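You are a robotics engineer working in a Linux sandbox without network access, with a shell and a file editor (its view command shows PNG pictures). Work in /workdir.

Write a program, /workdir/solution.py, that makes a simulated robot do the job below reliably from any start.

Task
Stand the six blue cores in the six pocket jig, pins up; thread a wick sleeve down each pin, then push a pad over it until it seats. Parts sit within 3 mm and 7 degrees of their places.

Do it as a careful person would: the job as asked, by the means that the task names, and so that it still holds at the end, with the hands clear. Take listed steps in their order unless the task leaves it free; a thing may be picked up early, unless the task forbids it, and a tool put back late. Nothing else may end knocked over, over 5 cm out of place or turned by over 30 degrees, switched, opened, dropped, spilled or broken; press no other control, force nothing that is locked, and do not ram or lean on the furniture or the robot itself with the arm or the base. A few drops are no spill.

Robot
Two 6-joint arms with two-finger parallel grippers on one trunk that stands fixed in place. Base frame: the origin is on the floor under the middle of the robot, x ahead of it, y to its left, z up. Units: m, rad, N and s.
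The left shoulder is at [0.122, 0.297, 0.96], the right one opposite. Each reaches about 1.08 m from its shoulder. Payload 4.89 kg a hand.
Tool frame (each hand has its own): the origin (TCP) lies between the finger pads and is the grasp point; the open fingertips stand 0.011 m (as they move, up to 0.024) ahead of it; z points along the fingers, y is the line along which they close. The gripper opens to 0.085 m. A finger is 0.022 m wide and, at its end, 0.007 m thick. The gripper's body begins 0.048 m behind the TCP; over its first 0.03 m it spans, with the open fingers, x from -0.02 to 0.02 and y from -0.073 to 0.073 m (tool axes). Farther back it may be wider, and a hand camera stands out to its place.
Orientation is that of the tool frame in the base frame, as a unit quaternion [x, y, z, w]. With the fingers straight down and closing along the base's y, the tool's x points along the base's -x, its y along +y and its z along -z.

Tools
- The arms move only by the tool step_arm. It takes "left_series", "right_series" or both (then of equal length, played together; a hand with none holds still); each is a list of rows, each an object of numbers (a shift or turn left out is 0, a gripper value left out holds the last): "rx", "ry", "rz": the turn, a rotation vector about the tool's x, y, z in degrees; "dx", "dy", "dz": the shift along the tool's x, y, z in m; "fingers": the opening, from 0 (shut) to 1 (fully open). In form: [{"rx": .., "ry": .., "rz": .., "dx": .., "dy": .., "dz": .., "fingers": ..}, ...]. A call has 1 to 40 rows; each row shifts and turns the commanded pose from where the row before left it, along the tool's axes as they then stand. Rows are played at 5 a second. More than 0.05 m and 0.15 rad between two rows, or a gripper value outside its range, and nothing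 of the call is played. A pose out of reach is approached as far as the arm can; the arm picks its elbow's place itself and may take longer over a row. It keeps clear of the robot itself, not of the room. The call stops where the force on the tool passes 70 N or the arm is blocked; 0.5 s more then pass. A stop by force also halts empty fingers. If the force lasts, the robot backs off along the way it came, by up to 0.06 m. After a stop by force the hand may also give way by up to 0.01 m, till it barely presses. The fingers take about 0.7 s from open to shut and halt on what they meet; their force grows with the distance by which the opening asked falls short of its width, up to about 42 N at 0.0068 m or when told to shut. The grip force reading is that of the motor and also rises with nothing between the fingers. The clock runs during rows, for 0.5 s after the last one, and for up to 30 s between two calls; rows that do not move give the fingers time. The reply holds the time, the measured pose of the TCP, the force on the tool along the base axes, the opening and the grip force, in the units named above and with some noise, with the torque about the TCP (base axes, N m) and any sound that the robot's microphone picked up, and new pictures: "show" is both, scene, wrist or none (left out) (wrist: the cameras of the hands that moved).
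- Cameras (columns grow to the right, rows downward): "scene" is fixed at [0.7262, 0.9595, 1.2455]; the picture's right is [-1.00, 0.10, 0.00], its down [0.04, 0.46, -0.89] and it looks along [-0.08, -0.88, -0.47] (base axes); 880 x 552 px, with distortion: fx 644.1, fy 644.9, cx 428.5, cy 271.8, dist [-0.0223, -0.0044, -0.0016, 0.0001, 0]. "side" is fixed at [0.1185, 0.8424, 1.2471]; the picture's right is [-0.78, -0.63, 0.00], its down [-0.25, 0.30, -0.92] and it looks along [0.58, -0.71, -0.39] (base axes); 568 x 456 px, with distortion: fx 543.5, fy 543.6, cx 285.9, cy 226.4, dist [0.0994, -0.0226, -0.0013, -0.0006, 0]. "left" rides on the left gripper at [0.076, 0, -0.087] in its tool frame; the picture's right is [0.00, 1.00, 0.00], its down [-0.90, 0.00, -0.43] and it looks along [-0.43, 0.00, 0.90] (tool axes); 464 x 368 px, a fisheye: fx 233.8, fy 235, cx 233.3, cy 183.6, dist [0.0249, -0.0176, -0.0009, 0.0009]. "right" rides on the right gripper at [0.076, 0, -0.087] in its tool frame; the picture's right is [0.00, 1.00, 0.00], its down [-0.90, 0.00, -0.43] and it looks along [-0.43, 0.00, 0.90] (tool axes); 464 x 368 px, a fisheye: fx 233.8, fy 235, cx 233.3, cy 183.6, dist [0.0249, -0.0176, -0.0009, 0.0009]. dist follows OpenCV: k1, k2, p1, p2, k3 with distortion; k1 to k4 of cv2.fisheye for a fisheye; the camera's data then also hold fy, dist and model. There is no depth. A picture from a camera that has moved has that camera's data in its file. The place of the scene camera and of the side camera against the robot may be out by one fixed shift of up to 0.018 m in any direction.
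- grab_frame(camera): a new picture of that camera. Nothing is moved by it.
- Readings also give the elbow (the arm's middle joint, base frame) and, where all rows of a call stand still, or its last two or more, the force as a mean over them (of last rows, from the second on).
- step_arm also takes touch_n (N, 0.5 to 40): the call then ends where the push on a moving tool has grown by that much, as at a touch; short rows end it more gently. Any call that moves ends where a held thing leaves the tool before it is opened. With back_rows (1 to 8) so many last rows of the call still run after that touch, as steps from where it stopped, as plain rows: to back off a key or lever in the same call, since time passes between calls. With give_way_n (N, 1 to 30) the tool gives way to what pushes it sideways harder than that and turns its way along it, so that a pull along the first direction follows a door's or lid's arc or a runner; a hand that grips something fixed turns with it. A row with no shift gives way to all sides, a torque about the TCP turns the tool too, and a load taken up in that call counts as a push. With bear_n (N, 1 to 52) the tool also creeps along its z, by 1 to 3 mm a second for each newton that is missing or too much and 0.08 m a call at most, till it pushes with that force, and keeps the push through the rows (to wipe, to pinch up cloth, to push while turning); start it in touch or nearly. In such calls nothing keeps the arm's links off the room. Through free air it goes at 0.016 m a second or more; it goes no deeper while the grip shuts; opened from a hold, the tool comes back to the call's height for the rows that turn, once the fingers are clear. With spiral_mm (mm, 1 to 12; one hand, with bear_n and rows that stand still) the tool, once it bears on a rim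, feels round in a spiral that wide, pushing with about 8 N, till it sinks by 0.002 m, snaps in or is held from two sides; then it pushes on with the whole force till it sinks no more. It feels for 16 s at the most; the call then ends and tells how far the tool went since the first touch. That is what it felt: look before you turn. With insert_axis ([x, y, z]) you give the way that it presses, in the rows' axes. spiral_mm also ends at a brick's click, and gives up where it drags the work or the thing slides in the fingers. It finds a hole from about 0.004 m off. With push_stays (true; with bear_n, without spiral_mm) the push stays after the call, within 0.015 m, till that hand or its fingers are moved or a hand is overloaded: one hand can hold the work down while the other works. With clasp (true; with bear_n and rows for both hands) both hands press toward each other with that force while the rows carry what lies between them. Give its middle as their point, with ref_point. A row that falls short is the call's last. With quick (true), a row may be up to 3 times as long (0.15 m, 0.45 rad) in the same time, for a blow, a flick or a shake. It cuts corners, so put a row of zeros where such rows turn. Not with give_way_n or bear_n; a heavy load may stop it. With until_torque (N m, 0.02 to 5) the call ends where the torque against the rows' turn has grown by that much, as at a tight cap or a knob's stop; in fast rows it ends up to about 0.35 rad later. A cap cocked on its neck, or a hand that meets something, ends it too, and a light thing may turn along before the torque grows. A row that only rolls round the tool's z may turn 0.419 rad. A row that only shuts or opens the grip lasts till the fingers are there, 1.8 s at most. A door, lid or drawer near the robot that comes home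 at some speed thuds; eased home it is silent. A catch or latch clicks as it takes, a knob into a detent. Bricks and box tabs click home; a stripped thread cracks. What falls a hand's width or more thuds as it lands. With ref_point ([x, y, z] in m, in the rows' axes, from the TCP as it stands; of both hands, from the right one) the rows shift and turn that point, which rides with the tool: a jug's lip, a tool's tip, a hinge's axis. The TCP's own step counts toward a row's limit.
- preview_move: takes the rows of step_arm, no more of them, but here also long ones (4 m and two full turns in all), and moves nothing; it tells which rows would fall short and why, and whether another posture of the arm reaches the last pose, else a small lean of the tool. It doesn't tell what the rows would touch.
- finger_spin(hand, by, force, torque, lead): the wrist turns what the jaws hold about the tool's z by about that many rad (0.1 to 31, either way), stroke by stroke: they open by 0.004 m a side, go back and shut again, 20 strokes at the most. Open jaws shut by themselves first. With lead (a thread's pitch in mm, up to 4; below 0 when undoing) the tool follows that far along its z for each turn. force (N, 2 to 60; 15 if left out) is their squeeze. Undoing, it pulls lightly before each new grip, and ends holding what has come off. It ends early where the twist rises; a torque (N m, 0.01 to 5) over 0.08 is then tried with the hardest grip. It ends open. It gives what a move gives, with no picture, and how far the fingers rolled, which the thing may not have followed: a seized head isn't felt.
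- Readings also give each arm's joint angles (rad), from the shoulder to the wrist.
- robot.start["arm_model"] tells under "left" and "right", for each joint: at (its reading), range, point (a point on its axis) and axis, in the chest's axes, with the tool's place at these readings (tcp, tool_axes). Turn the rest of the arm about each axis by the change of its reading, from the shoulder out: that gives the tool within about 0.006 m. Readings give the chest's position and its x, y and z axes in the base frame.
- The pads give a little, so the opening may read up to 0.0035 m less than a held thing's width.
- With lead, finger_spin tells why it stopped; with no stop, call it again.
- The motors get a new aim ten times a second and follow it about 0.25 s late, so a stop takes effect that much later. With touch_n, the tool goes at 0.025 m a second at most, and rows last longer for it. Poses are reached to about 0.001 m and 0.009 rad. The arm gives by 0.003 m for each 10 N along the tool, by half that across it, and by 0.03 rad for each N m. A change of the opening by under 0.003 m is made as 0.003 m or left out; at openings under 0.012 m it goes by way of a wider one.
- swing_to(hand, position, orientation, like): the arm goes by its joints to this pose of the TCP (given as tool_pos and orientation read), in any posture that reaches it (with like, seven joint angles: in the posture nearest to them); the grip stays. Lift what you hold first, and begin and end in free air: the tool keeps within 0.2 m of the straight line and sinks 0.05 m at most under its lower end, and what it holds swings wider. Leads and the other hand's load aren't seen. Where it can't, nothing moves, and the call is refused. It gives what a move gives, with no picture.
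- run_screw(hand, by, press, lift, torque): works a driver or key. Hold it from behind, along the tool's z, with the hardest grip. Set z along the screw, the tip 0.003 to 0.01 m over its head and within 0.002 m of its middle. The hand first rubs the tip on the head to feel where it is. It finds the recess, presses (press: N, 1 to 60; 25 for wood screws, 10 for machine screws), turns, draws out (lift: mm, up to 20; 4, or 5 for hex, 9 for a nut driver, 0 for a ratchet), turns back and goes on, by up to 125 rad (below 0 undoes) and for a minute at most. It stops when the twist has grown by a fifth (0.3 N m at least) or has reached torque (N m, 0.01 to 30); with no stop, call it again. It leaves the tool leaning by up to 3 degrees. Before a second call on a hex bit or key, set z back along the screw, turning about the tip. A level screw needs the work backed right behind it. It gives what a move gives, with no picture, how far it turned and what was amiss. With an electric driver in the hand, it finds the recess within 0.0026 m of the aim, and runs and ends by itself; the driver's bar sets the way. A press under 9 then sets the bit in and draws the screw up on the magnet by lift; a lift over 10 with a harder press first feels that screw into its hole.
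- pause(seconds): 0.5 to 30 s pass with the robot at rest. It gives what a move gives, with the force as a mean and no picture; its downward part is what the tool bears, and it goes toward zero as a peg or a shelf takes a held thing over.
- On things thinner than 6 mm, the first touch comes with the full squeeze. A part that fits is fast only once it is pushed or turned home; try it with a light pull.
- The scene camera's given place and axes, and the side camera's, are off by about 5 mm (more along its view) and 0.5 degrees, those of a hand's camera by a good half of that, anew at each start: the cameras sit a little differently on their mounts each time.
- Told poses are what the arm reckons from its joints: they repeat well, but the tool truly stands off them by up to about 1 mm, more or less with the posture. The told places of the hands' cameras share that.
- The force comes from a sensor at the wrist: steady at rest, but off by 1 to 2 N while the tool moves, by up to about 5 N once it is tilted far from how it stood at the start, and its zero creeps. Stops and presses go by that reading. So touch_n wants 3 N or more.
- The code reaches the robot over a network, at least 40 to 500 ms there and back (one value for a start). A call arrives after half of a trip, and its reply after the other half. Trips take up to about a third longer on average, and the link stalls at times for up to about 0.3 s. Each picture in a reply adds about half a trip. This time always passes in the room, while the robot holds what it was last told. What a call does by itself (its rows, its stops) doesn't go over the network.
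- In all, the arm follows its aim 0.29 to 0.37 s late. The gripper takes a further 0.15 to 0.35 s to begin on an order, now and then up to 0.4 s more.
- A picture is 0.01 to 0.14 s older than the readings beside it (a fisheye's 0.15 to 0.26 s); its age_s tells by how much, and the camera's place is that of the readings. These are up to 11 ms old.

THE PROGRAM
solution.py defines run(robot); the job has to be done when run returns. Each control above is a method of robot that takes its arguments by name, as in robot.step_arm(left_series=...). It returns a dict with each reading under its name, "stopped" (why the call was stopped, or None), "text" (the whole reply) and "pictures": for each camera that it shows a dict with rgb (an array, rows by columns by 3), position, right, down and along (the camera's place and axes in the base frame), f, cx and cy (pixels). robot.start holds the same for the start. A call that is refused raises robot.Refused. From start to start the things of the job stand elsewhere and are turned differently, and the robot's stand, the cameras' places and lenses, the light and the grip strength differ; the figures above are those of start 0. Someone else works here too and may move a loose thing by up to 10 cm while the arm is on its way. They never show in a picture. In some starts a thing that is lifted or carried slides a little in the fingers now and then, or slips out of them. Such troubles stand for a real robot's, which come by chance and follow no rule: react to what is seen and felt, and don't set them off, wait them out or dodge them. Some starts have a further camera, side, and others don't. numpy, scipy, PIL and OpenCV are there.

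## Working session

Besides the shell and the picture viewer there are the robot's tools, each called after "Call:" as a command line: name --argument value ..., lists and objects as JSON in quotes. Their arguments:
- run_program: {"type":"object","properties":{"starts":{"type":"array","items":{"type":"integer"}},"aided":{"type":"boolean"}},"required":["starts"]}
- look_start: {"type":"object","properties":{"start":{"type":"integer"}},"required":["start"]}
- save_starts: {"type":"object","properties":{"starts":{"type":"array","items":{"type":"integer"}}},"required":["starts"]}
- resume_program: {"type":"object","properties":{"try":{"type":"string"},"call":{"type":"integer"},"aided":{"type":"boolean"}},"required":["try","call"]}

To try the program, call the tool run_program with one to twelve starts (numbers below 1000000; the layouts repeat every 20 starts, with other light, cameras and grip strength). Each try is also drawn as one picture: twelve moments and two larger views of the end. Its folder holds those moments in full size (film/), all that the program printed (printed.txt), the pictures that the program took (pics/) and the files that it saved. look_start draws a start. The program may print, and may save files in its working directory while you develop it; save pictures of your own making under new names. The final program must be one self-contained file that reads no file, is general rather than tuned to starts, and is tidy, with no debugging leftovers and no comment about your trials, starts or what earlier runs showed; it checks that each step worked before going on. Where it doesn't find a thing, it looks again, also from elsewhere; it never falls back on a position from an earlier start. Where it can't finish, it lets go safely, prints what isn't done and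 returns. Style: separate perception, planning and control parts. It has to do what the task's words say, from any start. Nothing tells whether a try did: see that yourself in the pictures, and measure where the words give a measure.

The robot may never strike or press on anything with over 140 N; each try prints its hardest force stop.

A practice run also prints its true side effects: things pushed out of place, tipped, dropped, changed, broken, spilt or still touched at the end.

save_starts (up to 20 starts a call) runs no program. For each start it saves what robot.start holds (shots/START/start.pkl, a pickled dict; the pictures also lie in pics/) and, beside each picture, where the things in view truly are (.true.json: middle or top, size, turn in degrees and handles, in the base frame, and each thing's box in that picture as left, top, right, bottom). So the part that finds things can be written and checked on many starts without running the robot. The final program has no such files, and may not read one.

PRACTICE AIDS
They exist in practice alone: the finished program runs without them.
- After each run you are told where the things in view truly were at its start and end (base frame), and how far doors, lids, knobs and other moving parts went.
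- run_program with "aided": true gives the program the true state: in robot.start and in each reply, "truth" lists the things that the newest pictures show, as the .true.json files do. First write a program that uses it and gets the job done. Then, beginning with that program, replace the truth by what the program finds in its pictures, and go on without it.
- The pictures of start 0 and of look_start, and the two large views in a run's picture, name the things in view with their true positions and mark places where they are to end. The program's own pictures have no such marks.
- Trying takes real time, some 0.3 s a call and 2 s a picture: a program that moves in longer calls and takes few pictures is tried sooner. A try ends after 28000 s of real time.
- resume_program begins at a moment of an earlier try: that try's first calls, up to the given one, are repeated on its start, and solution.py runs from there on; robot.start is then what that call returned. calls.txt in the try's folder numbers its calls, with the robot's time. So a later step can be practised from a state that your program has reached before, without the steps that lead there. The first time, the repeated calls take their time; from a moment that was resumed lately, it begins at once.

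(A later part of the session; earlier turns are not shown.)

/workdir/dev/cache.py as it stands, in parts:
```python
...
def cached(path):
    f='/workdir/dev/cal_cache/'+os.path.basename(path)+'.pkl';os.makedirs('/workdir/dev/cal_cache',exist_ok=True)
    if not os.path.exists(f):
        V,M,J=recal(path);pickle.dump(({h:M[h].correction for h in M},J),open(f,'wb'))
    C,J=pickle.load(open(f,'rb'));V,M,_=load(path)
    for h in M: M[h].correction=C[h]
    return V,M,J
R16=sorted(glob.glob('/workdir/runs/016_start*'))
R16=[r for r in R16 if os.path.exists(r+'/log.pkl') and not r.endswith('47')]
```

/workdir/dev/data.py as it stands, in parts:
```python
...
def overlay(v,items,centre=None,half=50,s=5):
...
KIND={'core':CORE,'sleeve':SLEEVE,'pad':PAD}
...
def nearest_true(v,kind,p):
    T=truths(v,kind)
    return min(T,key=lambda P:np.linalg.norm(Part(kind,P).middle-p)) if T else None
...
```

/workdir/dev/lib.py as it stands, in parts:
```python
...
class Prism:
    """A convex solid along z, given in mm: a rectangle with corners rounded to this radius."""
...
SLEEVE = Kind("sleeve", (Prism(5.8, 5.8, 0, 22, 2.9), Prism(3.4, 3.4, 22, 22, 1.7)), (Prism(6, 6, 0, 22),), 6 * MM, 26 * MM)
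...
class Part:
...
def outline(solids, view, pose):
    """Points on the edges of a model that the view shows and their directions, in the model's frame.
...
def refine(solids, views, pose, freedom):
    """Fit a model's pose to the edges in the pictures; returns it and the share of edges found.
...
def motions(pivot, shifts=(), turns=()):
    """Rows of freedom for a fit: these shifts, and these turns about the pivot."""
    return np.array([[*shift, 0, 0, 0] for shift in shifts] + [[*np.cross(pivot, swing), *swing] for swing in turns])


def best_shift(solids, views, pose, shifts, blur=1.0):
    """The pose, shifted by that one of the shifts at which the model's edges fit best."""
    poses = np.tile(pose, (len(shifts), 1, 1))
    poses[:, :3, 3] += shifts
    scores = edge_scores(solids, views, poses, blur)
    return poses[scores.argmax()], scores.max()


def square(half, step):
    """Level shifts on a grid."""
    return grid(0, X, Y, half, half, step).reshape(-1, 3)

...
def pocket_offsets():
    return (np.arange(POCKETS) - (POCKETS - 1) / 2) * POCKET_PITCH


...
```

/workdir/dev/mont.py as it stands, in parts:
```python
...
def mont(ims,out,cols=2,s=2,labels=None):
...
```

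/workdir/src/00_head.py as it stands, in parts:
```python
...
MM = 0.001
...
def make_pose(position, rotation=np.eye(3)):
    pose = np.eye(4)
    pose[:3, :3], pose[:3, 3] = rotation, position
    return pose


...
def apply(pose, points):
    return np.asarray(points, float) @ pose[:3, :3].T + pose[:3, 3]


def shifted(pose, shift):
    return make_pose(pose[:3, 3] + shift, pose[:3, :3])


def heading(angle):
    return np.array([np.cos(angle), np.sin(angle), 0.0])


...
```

```bash
cd /workdir && cat dev/exp_head.py dev/exp_aided.py dev/data.py dev/aid.py dev/t_plan.py dev/build.py dev/cache.py dev/mont.py dev/layouts.py
```

```text
import pickle,time,sys
sys.path.insert(0,'/workdir/dev')
import aid
def mk_world(n):
    import t_plan
    W0=t_plan.world_of(n);W=World(W0.jig);W.holders=W0.holders
    K={k.name:k for k in(CORE,SLEEVE,PAD)}
    W.loose=[Part(K[p.kind.name],p.pose) for p in W0.loose]
    return W
def near(link,name,p):
    T=[o for o in link.readings['truth'] if o['name']==name]
    if not T: return None
    o=min(T,key=lambda o:np.linalg.norm(np.array(o['centre'])-p))
    return {k:o[k] for k in('centre','yaw','tilt','foot_top_z')} if np.linalg.norm(np.array(o['centre'])-p)<0.06 else None
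def resume(robot,n):
    TRACE['file']=open('trace.txt','w')
    st=pickle.load(open('/workdir/shots/%d/start.pkl'%n,'rb'))
    link=Link(robot);now=link.readings;link.readings=dict(st);arms={h:Arm(link,h) for h in HANDS};link.readings.update(now)
    return link,arms['left'],arms['right']
def go(arm,goal,O,load=None,opening=None,**k):
    path=plan_path(Body(arm.kinematics,max(arm.opening,opening or 0),load),arm.pose,goal,O)
    if path is None: raise Trouble('no path')
    arm.play(path,opening=opening,**k)
def snap(arm,tag):
    TRACE['tag']=tag;return arm.look()
def dump(L,R,W):
    pickle.dump(dict(views=TRACE['views'],cal={a.name:(a.mount.nominal,a.mount.correction,W.jig) for a in(L,R)}),open('log.pkl','wb'))
S='long wick sleeve';P='bored pad';C='blue core'
import pickle,time,sys
sys.path.insert(0,'/workdir/dev')
import aid
def mk_world(n):
    import t_plan
    W0=t_plan.world_of(n);W=World(W0.jig);W.holders=W0.holders
    K={k.name:k for k in(CORE,SLEEVE,PAD)}
    W.loose=[Part(K[p.kind.name],p.pose) for p in W0.loose]
    return W
def near(link,name,p):
    T=[o for o in link.readings['truth'] if o['name']==name]
    if not T: return None
    o=min(T,key=lambda o:np.linalg.norm(np.array(o['centre'])-p))
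    return {k:o[k] for k in('centre','yaw','tilt','foot_top_z')} if np.linalg.norm(np.array(o['centre'])-p)<0.06 else None
def resume(robot,n):
    TRACE['file']=open('trace.txt','w')
    st=pickle.load(open('/workdir/shots/%d/start.pkl'%n,'rb'))
    link=Link(robot);now=link.readings;link.readings=dict(st);arms={h:Arm(link,h) for h in HANDS};link.readings.update(now)
    return link,arms['left'],arms['right']
def go(arm,goal,O,load=None,opening=None,**k):
    path=plan_path(Body(arm.kinematics,max(arm.opening,opening or 0),load),arm.pose,goal,O)
    if path is None: raise Trouble('no path')
    arm.play(path,opening=opening,**k)
def snap(arm,tag):
    TRACE['tag']=tag;return arm.look()
def dump(L,R,W):
    pickle.dump(dict(views=TRACE['views'],cal={a.name:(a.mount.nominal,a.mount.correction,W.jig) for a in(L,R)}),open('log.pkl','wb'))
S='long wick sleeve';P='bored pad';C='blue core'
NAME={'core':C,'sleeve':S,'pad':P}
def run(robot):
    TRACE['file']=open('trace.txt','w')
    link=Link(robot);arms={h:Arm(link,h) for h in HANDS};L,R=arms['left'],arms['right']
    n,_=aid.true_things(robot.start);W=mk_world(n);j=W.jig[:3,3]
    PARK={'left':tool_pose([0.45,0.62,1.05]),'right':tool_pose([0.45,-0.62,1.05])}
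    active=[None]
    def use(a):
        o=R if a is L else L
        if pose_gap(o.pose,PARK[o.name])[0]>0.02: go(o,PARK[o.name],W.obstacles())
    def look(arm,tag,path=()):
        TRACE['tag']=tag;arm.play(list(path),still=2 if path else 1,look=True);return arm.view()
    def goto(arm,goal,tag,load=None,opening=None,without=()):
        path=plan_path(Body(arm.kinematics,max(arm.opening,opening or 0),load),arm.pose,goal,W.obstacles(without))
        if path is None: raise Trouble('no path')
        TRACE['tag']=tag
        r=arm.play(path,opening=opening,still=2,look=True)
        if r: trace('PATH STOP',r);arm.play([],still=1,look=True)
        return arm.view()
    def true(kind,p,r=0.03):
        T=[o for o in link.readings['truth'] if o['name']==NAME[kind.name]]
        if not T: return None
        o=min(T,key=lambda o:np.linalg.norm(np.array(o['centre'])-p))
        return o if np.linalg.norm(np.array(o['centre'])-p)<r else None
    def short(o): return o and (np.array(o['centre'])*1000,o['yaw'],o['tilt'])
    def inhand(arm,kind,held,tag):
        e=apply(arm.pose@held,Z*kind.length/2);o=true(kind,e,0.5)
        d=(np.array(o['centre'])-e) if o else np.ones(3)
        trace(' ','SLIP' if np.linalg.norm(d)>0.002 else 'ok',tag,d*1000,'tool',d@arm.pose[:3,:3]*1000,o and (o['yaw'],o['tilt']),arm.opening*1000);return d
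    def options(p,i):
        kind=p.kind;O=W.obstacles([p]);O2=W.obstacles([p]+W.stacks[i])
        for a in (L,R) if p.pose[1,3]>0.0 else (R,L):
            B=Body(a.kinematics,{'core':.040,'sleeve':.018,'pad':.044}[kind.name]);B2=Body(a.kinematics,{'core':.033,'sleeve':.016,'pad':.035}[kind.name])
            if kind is SLEEVE:
                for tilt,yaw in itertools.product((0,-10,-20),(0,20,-20)):
                    G=tool_pose(0,yaw,tilt);G[:3,3]=p.pose[:3,3]+Z*0.011-G[:3,2]*fingertip(0.006)
                    T=shifted(G,W.pocket(i)[:3,3]+Z*0.026-p.pose[:3,3])
                    if min(B.clearance(G,O),B2.clearance(T,O2),B2.clearance(shifted(T,Z*0.05),O2))>0.0005: yield a,G,inverse(G)@p.pose,T
                continue
            for pose,g,deg,high in lying_grips(p):
                if min(B.clearance(pose@g,O),B.clearance(shifted(pose@g,Z*0.04),O))<0.001: continue
                for yaw in(0,np.pi):
                    T=W.pocket(i)@make_pose(Z*(-0.007 if kind is CORE else 0.022),turn(Z*yaw))@g
                    if T[0,2]>0 and min(B2.clearance(T,O2),B2.clearance(shifted(T,Z*0.05),O2))>0.0003 and high==(i%3==1): yield a,pose@g,inverse(g),T
    def do(p,i):
        kind=p.kind;op={'core':.040,'sleeve':.018,'pad':.044}[kind.name]
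        for attempt in range(3):
            o=next(options(p,i),None)
            if o is None: trace('no option',kind.name,i);return False
            a,G,held,T=o;use(a);trace(kind.name,i,a.name,p.middle*1000)
            goto(a,shifted(G,Z*0.04),'%s %d hover'%(kind.name,i),opening=op)
            o=true(kind,p.middle,0.003)
            if o: break
            known=[q.middle for q in W.loose+sum(W.stacks,[])]
            c=[o for o in link.readings['truth'] if o['name']==NAME[kind.name] and min(np.linalg.norm(np.array(o['centre'])-k) for k in known)>0.003 and np.linalg.norm(np.array(o['centre'])-p.middle)<0.13]
            trace('MOVED?',[short(o) for o in c])
            if len(c)!=1: break
            p.pose=aid.true_pose(c[0],kind.length)
        r=a.play(straight(a.pose,G,0.01),touch_n=6)
        if r: trace('  touch on way down',(a.pose-G)[:3,3]*1000)
        w=a.grip(0.028 if kind is PAD else 0);W.loose.remove(p)
        look(a,'%s %d lifted'%(kind.name,i),straight(a.pose,shifted(a.pose,Z*0.04),0.015));d=inhand(a,kind,held,'lifted')
        if np.linalg.norm(d)>0.02: return False
        up={'core':0.02,'sleeve':0.042,'pad':0.046}[kind.name]
        goto(a,shifted(T,Z*up),'%s %d above'%(kind.name,i),Part(kind,held));d=inhand(a,kind,held,'above')
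        if np.linalg.norm(d)>0.02: return False
        if np.linalg.norm(d)>0.002: T=shifted(T,-d);a.play(straight(a.pose,shifted(T,Z*up),0.005))
        for dx,dy in ((0,0),(1,0),(-1,0),(0,1),(0,-1)):
            T1=shifted(T,np.array([dx,dy,0])*MM)
            if (dx,dy)!=(0,0): a.play(straight(a.pose,shifted(T1,Z*up),0.01))
            r=a.play(straight(a.pose,T1,0.004),touch_n=3);rest=(a.pose-T1)[:3,3]*1000
            trace('  insert',bool(r),rest,a.force)
            if rest[2]<{'core':5,'sleeve':10,'pad':30}[kind.name]: break
        look(a,'%s %d in'%(kind.name,i));inhand(a,kind,held,'in')
        a.grip({'core':.035,'sleeve':.016,'pad':.036}[kind.name])
        look(a,'%s %d back'%(kind.name,i),straight(a.pose,shifted(a.pose,(Z if kind is SLEEVE else -a.pose[:3,2])*0.045),0.02))
        z={'core':-0.020,'sleeve':0.026,'pad':0.022}[kind.name];q=Part(kind,W.pocket(i)@make_pose(Z*z));W.stacks[i].append(q)
        o=true(kind,q.middle,0.05);trace('  result',o and ((np.array(o['centre'])-q.middle)*1000,o['yaw'],o['tilt']))
        return True
    try:
        for arm,c in((L,j),(R,j-0.06*Y)):
            use(arm)
            for ang in ([(0,10),(0,0),(0,-10)],[(70,0),(70,-10),(55,-10)],[(0,-32)],[(-70,0),(-70,-10),(-55,-10),(-40,-15)]):
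                for p in look_poses(arm.mount,c,(0.18,0.2,0.23,0.26,0.3),ang):
                    if Body(arm.kinematics,0.085).clearance(p,W.obstacles())>0.025: goto(arm,p,'cal');break
        for kind in (CORE,SLEEVE,PAD):
            for i in range(5,-1,-1):
                if len(W.stacks[i])!=(CORE,SLEEVE,PAD).index(kind): continue
                for p in sorted([p for p in W.loose if p.kind is kind],key=lambda p:-p.pose[1,3]):
                    if next(options(p,i),None):
                        try:
                            if do(p,i): break
                        except Trouble as e: trace('TROUBLE',e);break
            for arm,c in((L,j+0.05*Y),(R,j-0.05*Y)):
                use(arm)
                for ang in ([(0,-10),(0,-20)],[(0,-40)]):
                    for p in look_poses(arm.mount,c+Z*0.03,(0.18,0.2,0.23,0.26,0.3),ang):
                        if Body(arm.kinematics,0.085).clearance(p,W.obstacles())>0.012: goto(arm,p,'check '+kind.name,opening=0.085);break
    finally: dump(L,R,W)
import pickle,sys,glob,json
sys.path.insert(0,'/workdir/dev')
from lib import *
def survey_dir(n):
    return sorted(glob.glob('/workdir/runs/00[789]_start%d'%n))[-1]
def load(path,cal=True):
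    d=pickle.load(open(path+'/log.pkl','rb'))
    M={}
    for h,(nom,cor,J) in d['cal'].items():
        M[h]=Mount(nom,cor if cal else np.eye(4),cal)
    V=[]
    for t,h,tag,pic,op,truth in d['views']:
        v=View(pic,M[h],op);v.tag=tag;v.hand=h;v.time=t;v.truth=truth;V.append(v)
    return V,M,{h:c[2] for h,c in d['cal'].items()}
def truth0(n):
    out={}
    for f in glob.glob('/workdir/shots/%d/**/*.true.json'%n,recursive=True):
        t=json.load(open(f))
        for o in (t if isinstance(t,list) else t['things']):
            out[(o['name'],tuple(o.get('centre',o.get('top'))))]=o
    return list(out.values())
def bgr(v): return np.clip(v.rgb[...,::-1],0,255).astype(np.uint8).copy()
import lib,copy
lib.trace=lambda *a:None
def recal(path):
    V,M,J=load(path,False);J2={}
    for h in HANDS:
        J2[h]=calibrate([v for v in V if v.hand==h and v.tag=='cal'],J[h]);M[h].calibrated=True
    for v in V: v._clear=None
    return V,M,J2
def overlay(v,items,centre=None,half=50,s=5):
    c=v.project(items[0][1][:3,3] if centre is None else centre);x0,y0=(np.rint(c)-half).astype(int)
    im=cv2.copyMakeBorder(bgr(v),300,300,300,300,0)[max(y0+300,0):y0+300+2*half,max(x0+300,0):x0+300+2*half]
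    if im.shape[:2]!=(2*half,2*half): return np.zeros((2*half*s,2*half*s,3),np.uint8)
    im=cv2.resize(im,None,fx=s,fy=s,interpolation=cv2.INTER_CUBIC)
    for k,(solids,pose) in enumerate(items):
        p,_,_=outline(solids,v,pose)
        if len(p)==0: continue
        for q in (v.project(apply(pose,p))-[x0,y0]+0.5)*s-0.5: cv2.circle(im,tuple(np.rint(q*4).astype(int)),4,[(0,0,255),(0,255,255),(255,0,255)][k%3],-1,cv2.LINE_AA,2)
    return im
from aid import true_pose
NAME={'core':'blue core','sleeve':'long wick sleeve','pad':'bored pad'}
KIND={'core':CORE,'sleeve':SLEEVE,'pad':PAD}
def truths(v,kind): return [true_pose(o,kind.length) for o in v.truth or [] if o['name']==NAME[kind.name]]
def nearest_true(v,kind,p):
    T=truths(v,kind)
    return min(T,key=lambda P:np.linalg.norm(Part(kind,P).middle-p)) if T else None
def free6(P,kind,s=0.005,a=0.1): return motions(Part(kind,P).middle,np.eye(3)*s,np.eye(3)*a)
import pickle,numpy as np
def true_things(start):
    Ls=pickle.load(open('/workdir/dev/layouts.pkl','rb'))
    c=[o for o in start['truth'] if o['name']=='blue core'][0]
    for n,T in Ls.items():
        if any(o['centre']==c['centre'] for o in T): return n,T
def true_pose(o,L):
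    a=np.radians(o['yaw']);t=np.radians(o['tilt'])
    x=np.array([np.cos(a),np.sin(a),0]);z=np.array([np.sin(a)*np.sin(t),-np.cos(a)*np.sin(t),np.cos(t)])
    P=np.eye(4);P[:3,:3]=np.column_stack([x,np.cross(z,x),z]);P[:3,3]=np.array(o['centre'])-z*L/2
    return P
import sys,time;sys.path.insert(0,'/workdir/dev')
from data import *
from aid import *
Ls=pickle.load(open('/workdir/dev/layouts.pkl','rb'))
K={'blue core':CORE,'long wick sleeve':SLEEVE,'bored pad':PAD}
def world_of(n):
    V,M,J=load(survey_dir(n));j=np.round(J['left'][:3,3]/0.01)*0.01;j[2]=0.786
    W=World(jig_pose(j,np.pi/2))
    W.loose=[Part(K[o['name']],true_pose(o,K[o['name']].length)) for o in Ls[n] if o['name'] in K]
    C=sorted([p for p in W.loose if p.kind is CORE],key=lambda p:p.pose[0,2])
    mid=np.mean([p.middle for p in C],0);a=np.arctan2(*(np.mean([p.middle for p in C[:3]],0)-mid)[1::-1])
    F=make_pose([*mid[:2],0.76],turn(Z*a))
    W.holders['tray']=[(F,(-.1025,-.0925,0),(.1025,.0925,.004))]+[(F,lo,hi) for lo,hi in(((-.1025,-.0925,0),(-.0985,.0925,.014)),((.0985,-.0925,0),(.1025,.0925,.014)),((-.1025,-.0925,0),(.1025,-.0885,.014)),((-.1025,.0885,0),(.1025,.0925,.014)))]
    S=[p for p in W.loose if p.kind is SLEEVE];mid=np.mean([p.middle for p in S],0)
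    W.holders['rack']=[(make_pose([*mid[:2],0.76],S[0].pose[:3,:3]),(-.102,-.02,0),(.102,.02,.012))]
    return W
if __name__=='__main__':
  for n in range(20):
    W=world_of(n);st=pickle.load(open('shots/%d/start.pkl'%n,'rb'));kin={h:Kinematics(st,h) for h in HANDS}
    line=[]
    for kind in(CORE,PAD):
      if kind is PAD:
        W.loose=[p for p in W.loose if p.kind is PAD]
        for i in range(6): W.stacks[i]=[Part(CORE,W.pocket(i)@make_pose(-Z*POCKET_DEPTH))]
      for p in [p for p in W.loose if p.kind is kind]:
        O=W.obstacles([p]);ok=set();gr=set()
        for h in HANDS:
            B=Body(kin[h],kind.grip_width+0.010);B2=Body(kin[h],kind.grip_width+0.004)
            for pose,g,deg,high in lying_grips(p):
                if B.clearance(pose@g,O,0.001)<0.001 or B.clearance(shifted(pose@g,Z*0.04),O,0.001)<0.001: continue
                gr.add(h[0])
                for i in range(6):
                    for yaw in(0,np.pi):
                        T=W.pocket(i)@make_pose(Z*(-0.006 if kind is CORE else 0.019),turn(Z*yaw))@g
                        if B2.clearance(T,W.obstacles([p]+W.stacks[i]) ,0.0005)>=0.0005 and B2.clearance(shifted(T,Z*0.05),O,0.001)>0: ok.add((h[0],i))
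        line.append(kind.name[0]+':'+''.join(sorted(gr))+'/'+''.join(str(i) for i in sorted(set(i for _,i in ok))))
    print(n,' '.join(line),flush=True)
import glob,sys
parts=sorted(glob.glob('/workdir/src/*.py'))
txt=''.join(open(p).read() for p in parts)
import re
open('/workdir/dev/lib.py','w').write(txt)
if len(sys.argv)>1:
    txt+='\n\n'+open(sys.argv[1]).read()
open('/workdir/solution.py','w').write(txt)
import sys;sys.path.insert(0,'/workdir/dev')
from data import *
import os
def cached(path):
    f='/workdir/dev/cal_cache/'+os.path.basename(path)+'.pkl';os.makedirs('/workdir/dev/cal_cache',exist_ok=True)
    if not os.path.exists(f):
        V,M,J=recal(path);pickle.dump(({h:M[h].correction for h in M},J),open(f,'wb'))
    C,J=pickle.load(open(f,'rb'));V,M,_=load(path)
    for h in M: M[h].correction=C[h]
    return V,M,J
R16=sorted(glob.glob('/workdir/runs/016_start*'))
R16=[r for r in R16 if os.path.exists(r+'/log.pkl') and not r.endswith('47')]
import sys,cv2,numpy as np
def mont(ims,out,cols=2,s=2,labels=None):
    ims=[cv2.resize(i,None,fx=s,fy=s,interpolation=cv2.INTER_CUBIC) if s!=1 else i.copy() for i in ims]
    h=max(i.shape[0] for i in ims);w=max(i.shape[1] for i in ims)
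    rows=(len(ims)+cols-1)//cols
    M=np.zeros((rows*h,cols*w,3),np.uint8)
    for k,i in enumerate(ims):
        M[k//cols*h:k//cols*h+i.shape[0],k%cols*w:k%cols*w+i.shape[1]]=i
        if labels: cv2.putText(M,str(labels[k]),(k%cols*w+3,k//cols*h+14),0,0.45,(0,255,255),1)
    cv2.imwrite(out,M)
if __name__=='__main__':
    mont([cv2.imread(f) for f in sys.argv[4:]],sys.argv[1],int(sys.argv[2]),float(sys.argv[3]),[f.split('/')[-1] for f in sys.argv[4:]])
import sys;sys.path.insert(0,'/workdir/dev')
from data import *
out={}
for n in range(20):
    T=truth0(n)
    V,M,J=load(survey_dir(n))
    for v in V: T+=v.truth or []
    D={}
    for o in T:
        if 'centre' in o: D[(o['name'],tuple(o['centre']))]=o
    out[n]=list(D.values())
    from collections import Counter
    c=Counter(o['name'] for o in out[n])
    print(n,[c[k] for k in('blue core','long wick sleeve','bored pad','sample stand','wick holder','shallow core tray')],end='; ')
pickle.dump(out,open('/workdir/dev/layouts.pkl','wb'))
print(set(o['name'] for n in out for o in out[n]))
print([o for o in out[14] if o['name'] in('bored pad','wick holder','shallow core tray','sample stand')][4:])
```

View /workdir/start0/pics/000_scene.png

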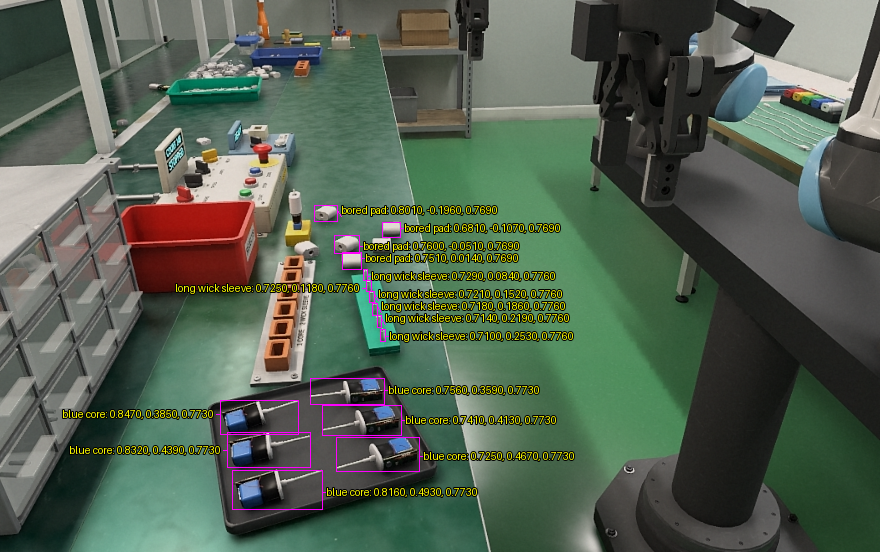

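```bash
cd /workdir && cat dev/t_fit.py dev/t_find.py dev/t_held.py dev/exp_survey.py dev/exp_pad2.py; ls runs | tr '\n' ' '
```

```text
from cache import *
import time,t_plan
def cmp(kind,P,W):
    T=[p for p in W.loose if p.kind.name==kind.name];m=Part(kind,P).middle
    p=min(T,key=lambda p:np.linalg.norm(p.middle-m))
    if np.linalg.norm(p.middle-m)>0.025: return '   (no truth) z %.1f tilt %.0f %.0f'%(m[2]*1000-760,*np.degrees(np.arcsin(P[2,[2,0]])))
    a=[np.degrees(np.arccos(min(1,abs(P[:3,k]@p.pose[:3,k])))) for k in(2,0)]
    return '%s axis %.1f x %.1f  z %.1f %s'%(((m-p.middle)*1000).round(1),*a,m[2]*1000-760,'BAD' if max(a)>4 or np.linalg.norm(m-p.middle)>0.0025 else '')
what=sys.argv[1]
for n in map(int,sys.argv[2:]) if len(sys.argv)>2 else range(20):
    V,M,J=cached(survey_dir(n));V=[v for v in V if v.tag!='park'];W=t_plan.world_of(n);t=time.time()
    O=Overhead(V,J['left'],0.014)
    for p in O.spots(blueness,0.015,0.3,0.02) if what=='core' else O.spots(paleness,0.021,0.55,0.027)[:9]:
        vs=best_views(V,p)
        if not vs: print(n,'noview');continue
        if what=='core': P,s=fit_loose(CORE,vs,p,O.bench+0.004,[(86,0),(86,180)])
        else: P,s=fit_loose(PAD,vs,p,O.bench,[(90,0),(0,0)])
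        print(n,len(vs),'d %.2f sup %.2f'%(np.linalg.norm(vs[0].eye-p),s),cmp(KIND[what],P,W))
    print('t',round(time.time()-t,1))
from cache import *
import time,t_plan
from mont import mont
lib.trace=lambda *a:print('   ',*[round(float(x),2) if not isinstance(x,str) else x for x in a],end='')
ims=[]
for n in map(int,sys.argv[1:]) if len(sys.argv)>1 else range(20):
    V,M,J=cached(survey_dir(n));V=[v for v in V if v.tag!='park'];W=t_plan.world_of(n);t=time.time();print(n,end='')
    O=Overhead(V,J['left'],0.014)
    im=np.dstack([O.mean(lambda c:c[...,k],0)[0] for k in(2,1,0)]).astype(np.uint8).copy()
    cell=lambda p:tuple(np.rint(apply(inverse(O.frame),p)[:2]/O.step+np.array(im.shape[1::-1])/2).astype(int))
    for kind,sg in((RACK,1),(TRAY,-1)):
        H=O.find_holder(V,kind,sg)
        if H:
            F=W.holders[kind.name][0][0];print(' ',(H.pose-F)[:2,3].round(4)*1000,np.degrees(signed_angle(F[:3,0],H.pose[:3,0],Z)).round(1),end='')
            cv2.polylines(im,[np.array([cell(p) for p in apply(H.pose,kind.looks[0].corners)])],True,(0,255,255))
    C=O.spots(blueness,0.015,0.3,0.02);P=O.spots(paleness,0.021,0.45,0.027)
    for p in C: cv2.circle(im,cell(p),6,(0,255,255))
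    for p in P: cv2.circle(im,cell(p),10,(0,0,255))
    print(' cores',len(C),'pads',len(P),'%.1f'%(time.time()-t));ims.append(im)
mont(ims,'/tmp/m.png',3,0.8,list(range(20)))
from cache import *
from mont import mont
what=sys.argv[1];ims=[];lab=[];E=[]
for r in R16:
    V,M,J=cached(r);D={}
    for k,v in enumerate(V):
        if not(v.tag.startswith(what) and v.tag.endswith('above')): continue
        kind=KIND[what];l=V[k-1]
        if not l.tag.endswith('lifted'): continue
        P0=nearest_true(l,kind,l.tool[:3,3]);P=nearest_true(v,kind,v.tool[:3,3])
        if P is None or P0 is None or np.linalg.norm(P[:3,3]-v.tool[:3,3])>0.06: continue
        h0=inverse(l.tool)@P0
        if kind is not CORE and h0[2,2]>0: h0=h0@make_pose(Z*kind.length,turn(Y*np.pi))
        m=Part(kind,h0).middle*[1,0,1];z=unit(h0[:3,2]*[1,0,1]);x=Y*(np.sign(h0[1,0]) or 1)
        h0=make_pose(m-z*kind.length/2,np.column_stack([x,np.cross(z,x),z]))
        f,s=measure_held(v,Part(kind,h0))
        c=Part(kind,P).middle;e0=(Part(kind,v.tool@h0).middle-c)*1000;e=(Part(kind,v.tool@f).middle-c)*1000
        tl=lambda P:np.degrees(np.arcsin(P[0,2]))
        tt=np.degrees(np.arccos(abs(P[2,2])))
        high=(v.eye-v.tool[:3,3])[0]>-0.08
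        bad=abs(e[0])>1.7 or abs(e[2])>2 or abs(abs(tl(v.tool@f))-tt)>2.5
        E.append([high,*e0,*e])
        if bad: print(r[-2:],v.tag,'high' if high else 'low ','prior',e0.round(1),'fit',e.round(1),'tilt prior %.1f fit %.1f true %.0f'%(tl(v.tool@h0),tl(v.tool@f),tt),TRACE['held'])
        if bad: ims.append(overlay(v,[(kind.looks,v.tool@f),(kind.looks,v.tool@h0)],c,50,3.6));lab.append(r[-2:]+v.tag)
E=np.array(E)
for h in(0,1): print(h,(E[:,0]==h).sum(),np.median(E[E[:,0]==h],0)[1:],E[E[:,0]==h].std(0)[1:])
if ims: mont(ims[:10],'/tmp/m_%s.png'%what,5,1,lab)
import pickle,time,sys
def run(robot):
    TRACE['file']=open('trace.txt','w')
    link=Link(robot);arms={h:Arm(link,h) for h in HANDS}
    obst=[Box.spanning(np.eye(4),(0.4,-1,0),(1.5,1,0.86))]
    def go(arm,cands,tag):
        body=Body(arm.kinematics,arm.opening)
        for p in cands:
            if body.clearance(p,obst)>0.005:
                path=plan_path(body,arm.pose,p,obst)
                if path:
                    TRACE['tag']=tag;trace(tag,p[:3,3],len(path));return arm.look(path)
        trace('no pose',tag)
    out={}
    try:
        L,R=arms['left'],arms['right']
        go(R,[tool_pose([0.55,-0.33,1.05],0,-10)],'first')
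        v=go(L,[tool_pose([0.66,0.22,1.02],0,-20)],'first')
        J=find_jig(v);trace('jig',J[:3,3],J[:3,0])
        j=J[:3,3]
        obst[:]=[Box.spanning(np.eye(4),(j[0]-0.25,-1,0),(1.5,1,0.79)),Box.spanning(J,(-0.8,-0.5,-0.1),(-0.15,0.04,0.09)),Box.spanning(J,(-0.8,-0.6,-0.1),(0.6,-0.17,0.2))]
        for arm,c,park in((L,j,[0.52,0.5,1.08]),(R,j-0.06*Y,[0.52,-0.4,1.08])):
            V=[]
            if arm is L: go(arm,look_poses(arm.mount,j+[0.0,0.28,-0.02],(0.27,0.31,0.35),[(0,10),(0,0),(0,-10)]),'tray')
            else: go(arm,look_poses(arm.mount,j+[-0.08,-0.33,-0.02],(0.3,0.33,0.36),[(0,10),(0,0),(0,-10)]),'pads')
            for ang in ([(0,10),(0,0),(0,-10)],[(70,0),(70,-10),(55,-10)],[(0,-32)],[(-70,0),(-70,-10),(-55,-10),(-40,-15)]):
                v=go(arm,look_poses(arm.mount,c,(0.18,0.2,0.23,0.26,0.3),ang),'cal')
                if v: V.append(v)
            Jh,seen=calibrate(V,J);trace(seen)
            out[arm.name]=(arm.mount.nominal,arm.mount.correction,Jh)
            go(arm,[tool_pose(park)],'park')
    finally:
        pickle.dump(dict(views=TRACE['views'],cal=out),open('log.pkl','wb'))
import pickle,time,sys
sys.path.insert(0,'/workdir/dev')
import aid
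def mk_world(n):
    import t_plan
    W0=t_plan.world_of(n);W=World(W0.jig);W.holders=W0.holders
    K={k.name:k for k in(CORE,SLEEVE,PAD)}
    W.loose=[Part(K[p.kind.name],p.pose) for p in W0.loose]
    return W
def near(link,name,p):
    T=[o for o in link.readings['truth'] if o['name']==name]
    if not T: return None
    o=min(T,key=lambda o:np.linalg.norm(np.array(o['centre'])-p))
    return {k:o[k] for k in('centre','yaw','tilt','foot_top_z')} if np.linalg.norm(np.array(o['centre'])-p)<0.06 else None

def run(robot):
    TRACE['file']=open('trace.txt','w')
    st=pickle.load(open('/workdir/shots/4/start.pkl','rb'))
    link=Link(robot);now=link.readings;link.readings=dict(st);arms={h:Arm(link,h) for h in HANDS};link.readings.update(now)
    W=mk_world(4);cores=[p for p in W.loose if p.kind is CORE]
    for i,p in zip((5,4,3),[cores[0],cores[3],cores[1]]):
        W.loose.remove(p);W.stacks[i]=[Part(CORE,W.pocket(i)@make_pose(-Z*0.020))]
    W.loose.remove([p for p in W.loose if p.kind is SLEEVE][0])
    L,R=arms['left'],arms['right']
    def go(arm,goal,O,load=None,opening=None,**k):
        path=plan_path(Body(arm.kinematics,max(arm.opening,opening or 0),load),arm.pose,goal,O)
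        if path is None: raise Trouble('no path')
        arm.play(path,opening=opening,**k)
    def snap(arm,tag):
        TRACE['tag']=tag;return arm.look()
    S='long wick sleeve';P='bored pad'
    try:
        pin=np.array([0.790,0.1795,0.846])
        pads=[p for p in W.loose if p.kind is PAD];W.loose.remove(pads[2])
        W.stacks[5].append(Part(PAD,W.pocket(5)@make_pose(Z*0.022)))
        G=tool_pose([0.790,0.1795,0.838+fingertip(0.008)])
        go(L,shifted(G,Z*0.02),W.obstacles(),opening=0.008);L.play(straight(L.pose,shifted(G,Z*0.003),0.004));snap(L,'over')
        for _ in range(14):
            L.play([shifted(L.pose,-Z*0.0015)],still=1,look=True);trace(' push',(L.pose-G)[:3,3]*1000,L.force,near(link,P,pin))
            if L.force[2]>38: break
        snap(L,'pushed');trace(near(link,S,pin))
        L.play(straight(L.pose,shifted(L.pose,Z*0.06),0.02));snap(L,'up');trace(L.pose[:3,3]*1000,near(link,P,pin),near(link,S,pin),near(link,'blue core',pin-Z*0.04))
        G=tool_pose([0.790,0.1795,0.820+fingertip(0.03)])
        L.grip(0.038);L.play(straight(L.pose,shifted(G,Z*0.03),0.02));L.play(straight(L.pose,G,0.01))
        for w in (0.033,0.030,0.027):
            L.grip(w);trace(w,L.opening*1000,L.reading('gripper_force'))
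        for _ in range(5):
            L.play([shifted(L.pose,Z*0.002)],still=1,look=True);trace(' pull',(L.pose-G)[:3,3]*1000,L.force,near(link,P,pin),near(link,'blue core',pin-Z*0.04))
        L.grip(0.038);snap(L,'let');trace(near(link,P,pin),near(link,'blue core',pin-Z*0.04))
        L.play(straight(L.pose,shifted(L.pose,Z*0.06),0.02))
        p=pads[3];O=W.obstacles([p])
        for pose,g,deg,high in lying_grips(p):
            if Body(L.kinematics,0.044).clearance(pose@g,O)>0.001: break
        trace(deg,high)
        go(L,shifted(pose@g,Z*0.04),W.obstacles(),opening=0.044)
        for w in (0.031,0.030,0.029,0.028,0.026,0.023):
            L.play(straight(L.pose,pose@g,0.01),touch_n=6)
            L.grip(w);trace(w,L.opening*1000,L.reading('gripper_force'))
            L.slide(shifted(L.pose,Z*0.03));snap(L,'lifted');trace(near(link,P,p.middle),L.opening*1000,L.reading('gripper_force'))
            L.slide(shifted(pose@g,Z*0.001));L.grip(0.044)
    finally:
        pickle.dump(dict(views=TRACE['views'],cal={h:(a.mount.nominal,a.mount.correction,W.jig) for h,a in arms.items()}),open('log.pkl','wb'))
002_start0 003_start0 004_start0 005_start0 006_start14 006_start6 006_start8 006_start9 007_start6 008_start0 008_start1 008_start10 008_start2 008_start3 008_start4 008_start5 008_start7 008_start8 008_start9 009_start11 009_start12 009_start13 009_start14 009_start15 009_start16 009_start17 009_start18 009_start19 010_start4 011_start4 012_start4 013_start4 014_start4 015_start4 016_start21 016_start22 016_start25 016_start28 016_start30 016_start31 016_start34 016_start37 016_start39 016_start47 
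```

```bash
cd /workdir && python3 dev/build.py && cat > dev/t_hover.py <<'EOF'
from cache import *
from mont import mont
rng=np.random.default_rng(0)
what=sys.argv[1];kind=KIND[what];E=[];ims=[];lab=[]
looks=kind.looks
if kind is SLEEVE: looks=(Prism(5.8,5.8,7,22,2.9),SLEEVE.looks[1])
def confirm(v,P):
    Q,_=best_shift(looks,[v],P,square(2*MM,0.5*MM))
    return refine(looks,[v],Q,motions(Part(kind,Q).middle,(1.5*MM*X,1.5*MM*Y),[0.03*Z]))
for r in R16:
    V,M,J=cached(r)
    for v in V:
        if not(v.tag.startswith(what) and v.tag.endswith('hover')): continue
        P=nearest_true(v,kind,v.tool[:3,3]-0.04*Z)
        if P is None or np.linalg.norm(Part(kind,P).middle-v.tool[:3,3]+0.04*Z)>0.03: continue
        P1=shifted(P,[*rng.normal(0,0.7*MM,2),0])
        Q,s=confirm(v,P1);n=len(outline(looks,v,Q)[0])
        neg=[confirm(v,shifted(P,heading(a)*d))[1] for a,d in zip(rng.uniform(0,6.3,4),(0.006,0.012,0.03,0.05))]
        e=(Part(kind,Q).middle-Part(kind,P).middle)*1000
        E.append([s,n,*e[:2],*neg])
        if s<0.35 or np.abs(e).max()>1.6: ims.append(overlay(v,[(looks,Q)],Part(kind,P).middle,50,3));lab.append('%s %s %.2f'%(r[-2:],v.tag,s))
E=np.array(E);print(len(E));print(np.percentile(E,[0,5,50,95,100],axis=0))
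if ims: mont(ims[:10],'/tmp/m_%s.png'%what,5,1,lab)
print(len(ims))
EOF
for k in core sleeve pad; do python3 dev/t_hover.py $k; done
```

```text
50
[[  0.48 171.    -2.58  -1.54   0.33   0.05   0.07   0.  ]
 [  0.49 173.    -1.12  -1.44   0.38   0.11   0.09   0.02]
 [  0.61 212.5    0.17  -0.46   0.53   0.21   0.13   0.12]
 [  0.66 233.55   1.82   0.61   0.65   0.36   0.23   0.27]
 [  0.68 235.     3.03   1.9    0.66   0.39   0.3    0.42]]
7
51
[[ 0.39 30.   -1.83 -0.82  0.09  0.02  0.    0.  ]
 [ 0.45 30.5  -1.46 -0.61  0.12  0.03  0.    0.  ]
 [ 0.5  32.   -0.52  0.    0.19  0.1   0.15  0.09]
 [ 0.6  33.    0.5   0.54  0.41  0.21  0.39  0.23]
 [ 0.62 33.    0.8   0.79  0.51  0.27  0.42  0.26]]
1
30
[[  0.48  81.    -0.59  -2.35   0.2    0.02   0.01   0.04]
 [  0.49  95.35  -0.47  -1.73   0.28   0.04   0.06   0.04]
 [  0.73 113.     0.61  -0.26   0.59   0.15   0.19   0.07]
 [  0.82 140.75   1.97   1.27   0.8    0.34   0.51   0.13]
 [  0.83 145.     2.29   1.71   0.82   0.4    0.51   0.16]]
6
```

View /tmp/m_core.png

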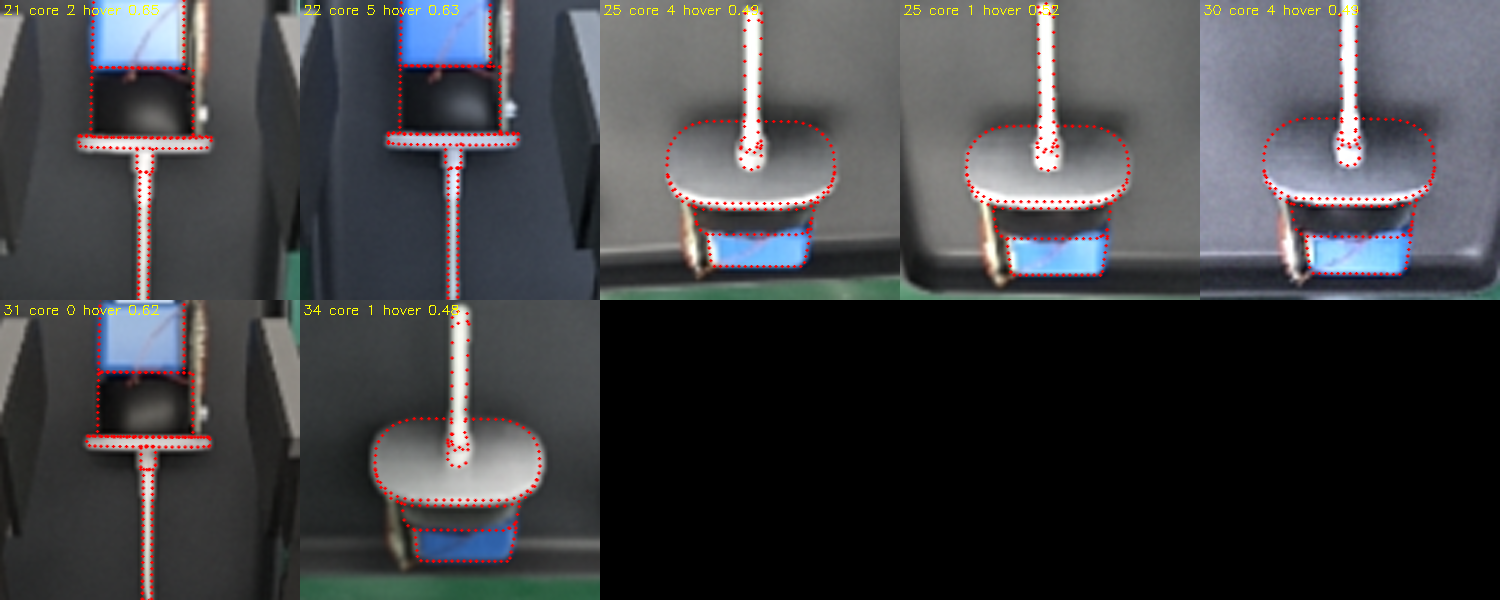

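View /tmp/m_pad.png

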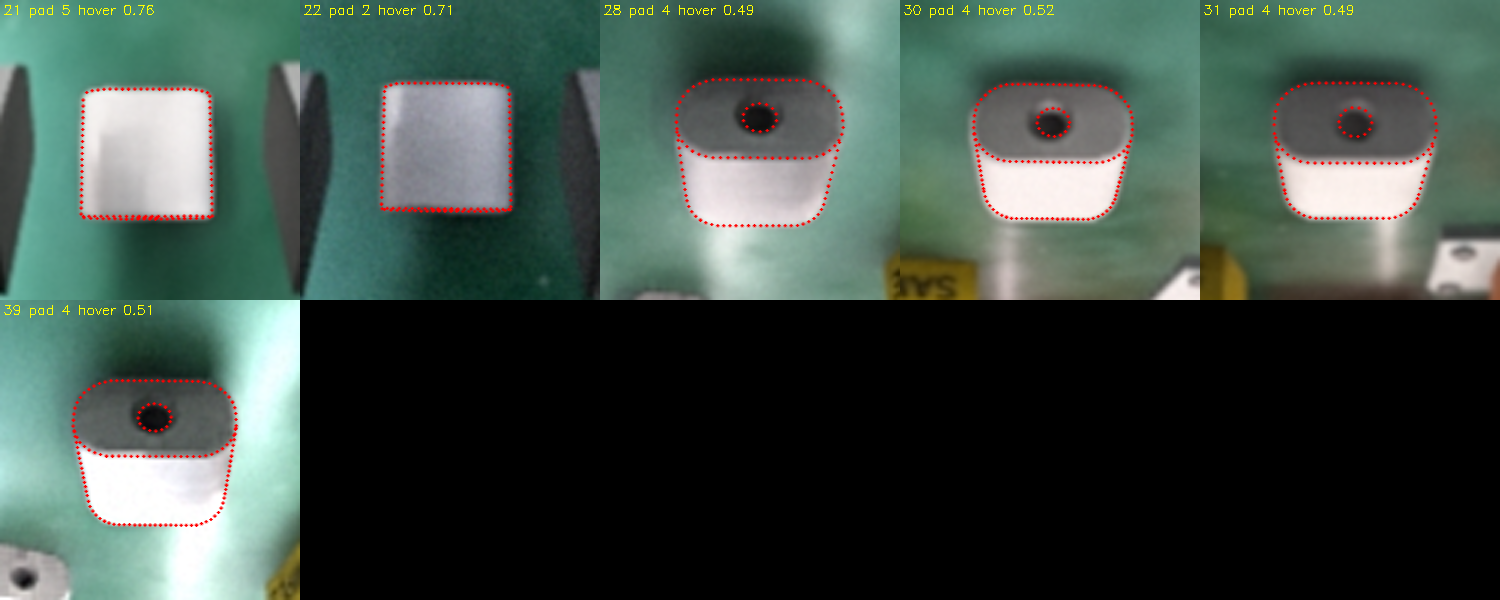

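```bash
cd /workdir && cat > dev/t_stack0.py <<'EOF'
from cache import *
from mont import mont
ims=[];lab=[]
for r in [R16[0],R16[2],R16[4]]:
    V,M,J=cached(r)
    for tag in ('core 3 back','sleeve 3 back','pad 3 back','sleeve 3 above','pad 3 above'):
        v=[v for v in V if v.tag==tag]
        if not v: ims.append(np.zeros((300,300,3),np.uint8));lab.append('');continue
        v=v[0];P=J[v.hand]@make_pose(pocket_offsets()[3]*X)
        ims.append(overlay(v,[((Prism(1,1,0,0),),P)],apply(P,Z*0.04),75,2));lab.append(r[-2:]+tag)
mont(ims,'/tmp/m.png',5,1,lab)
EOF
python3 dev/t_stack0.py
```

```text
(no output)
```

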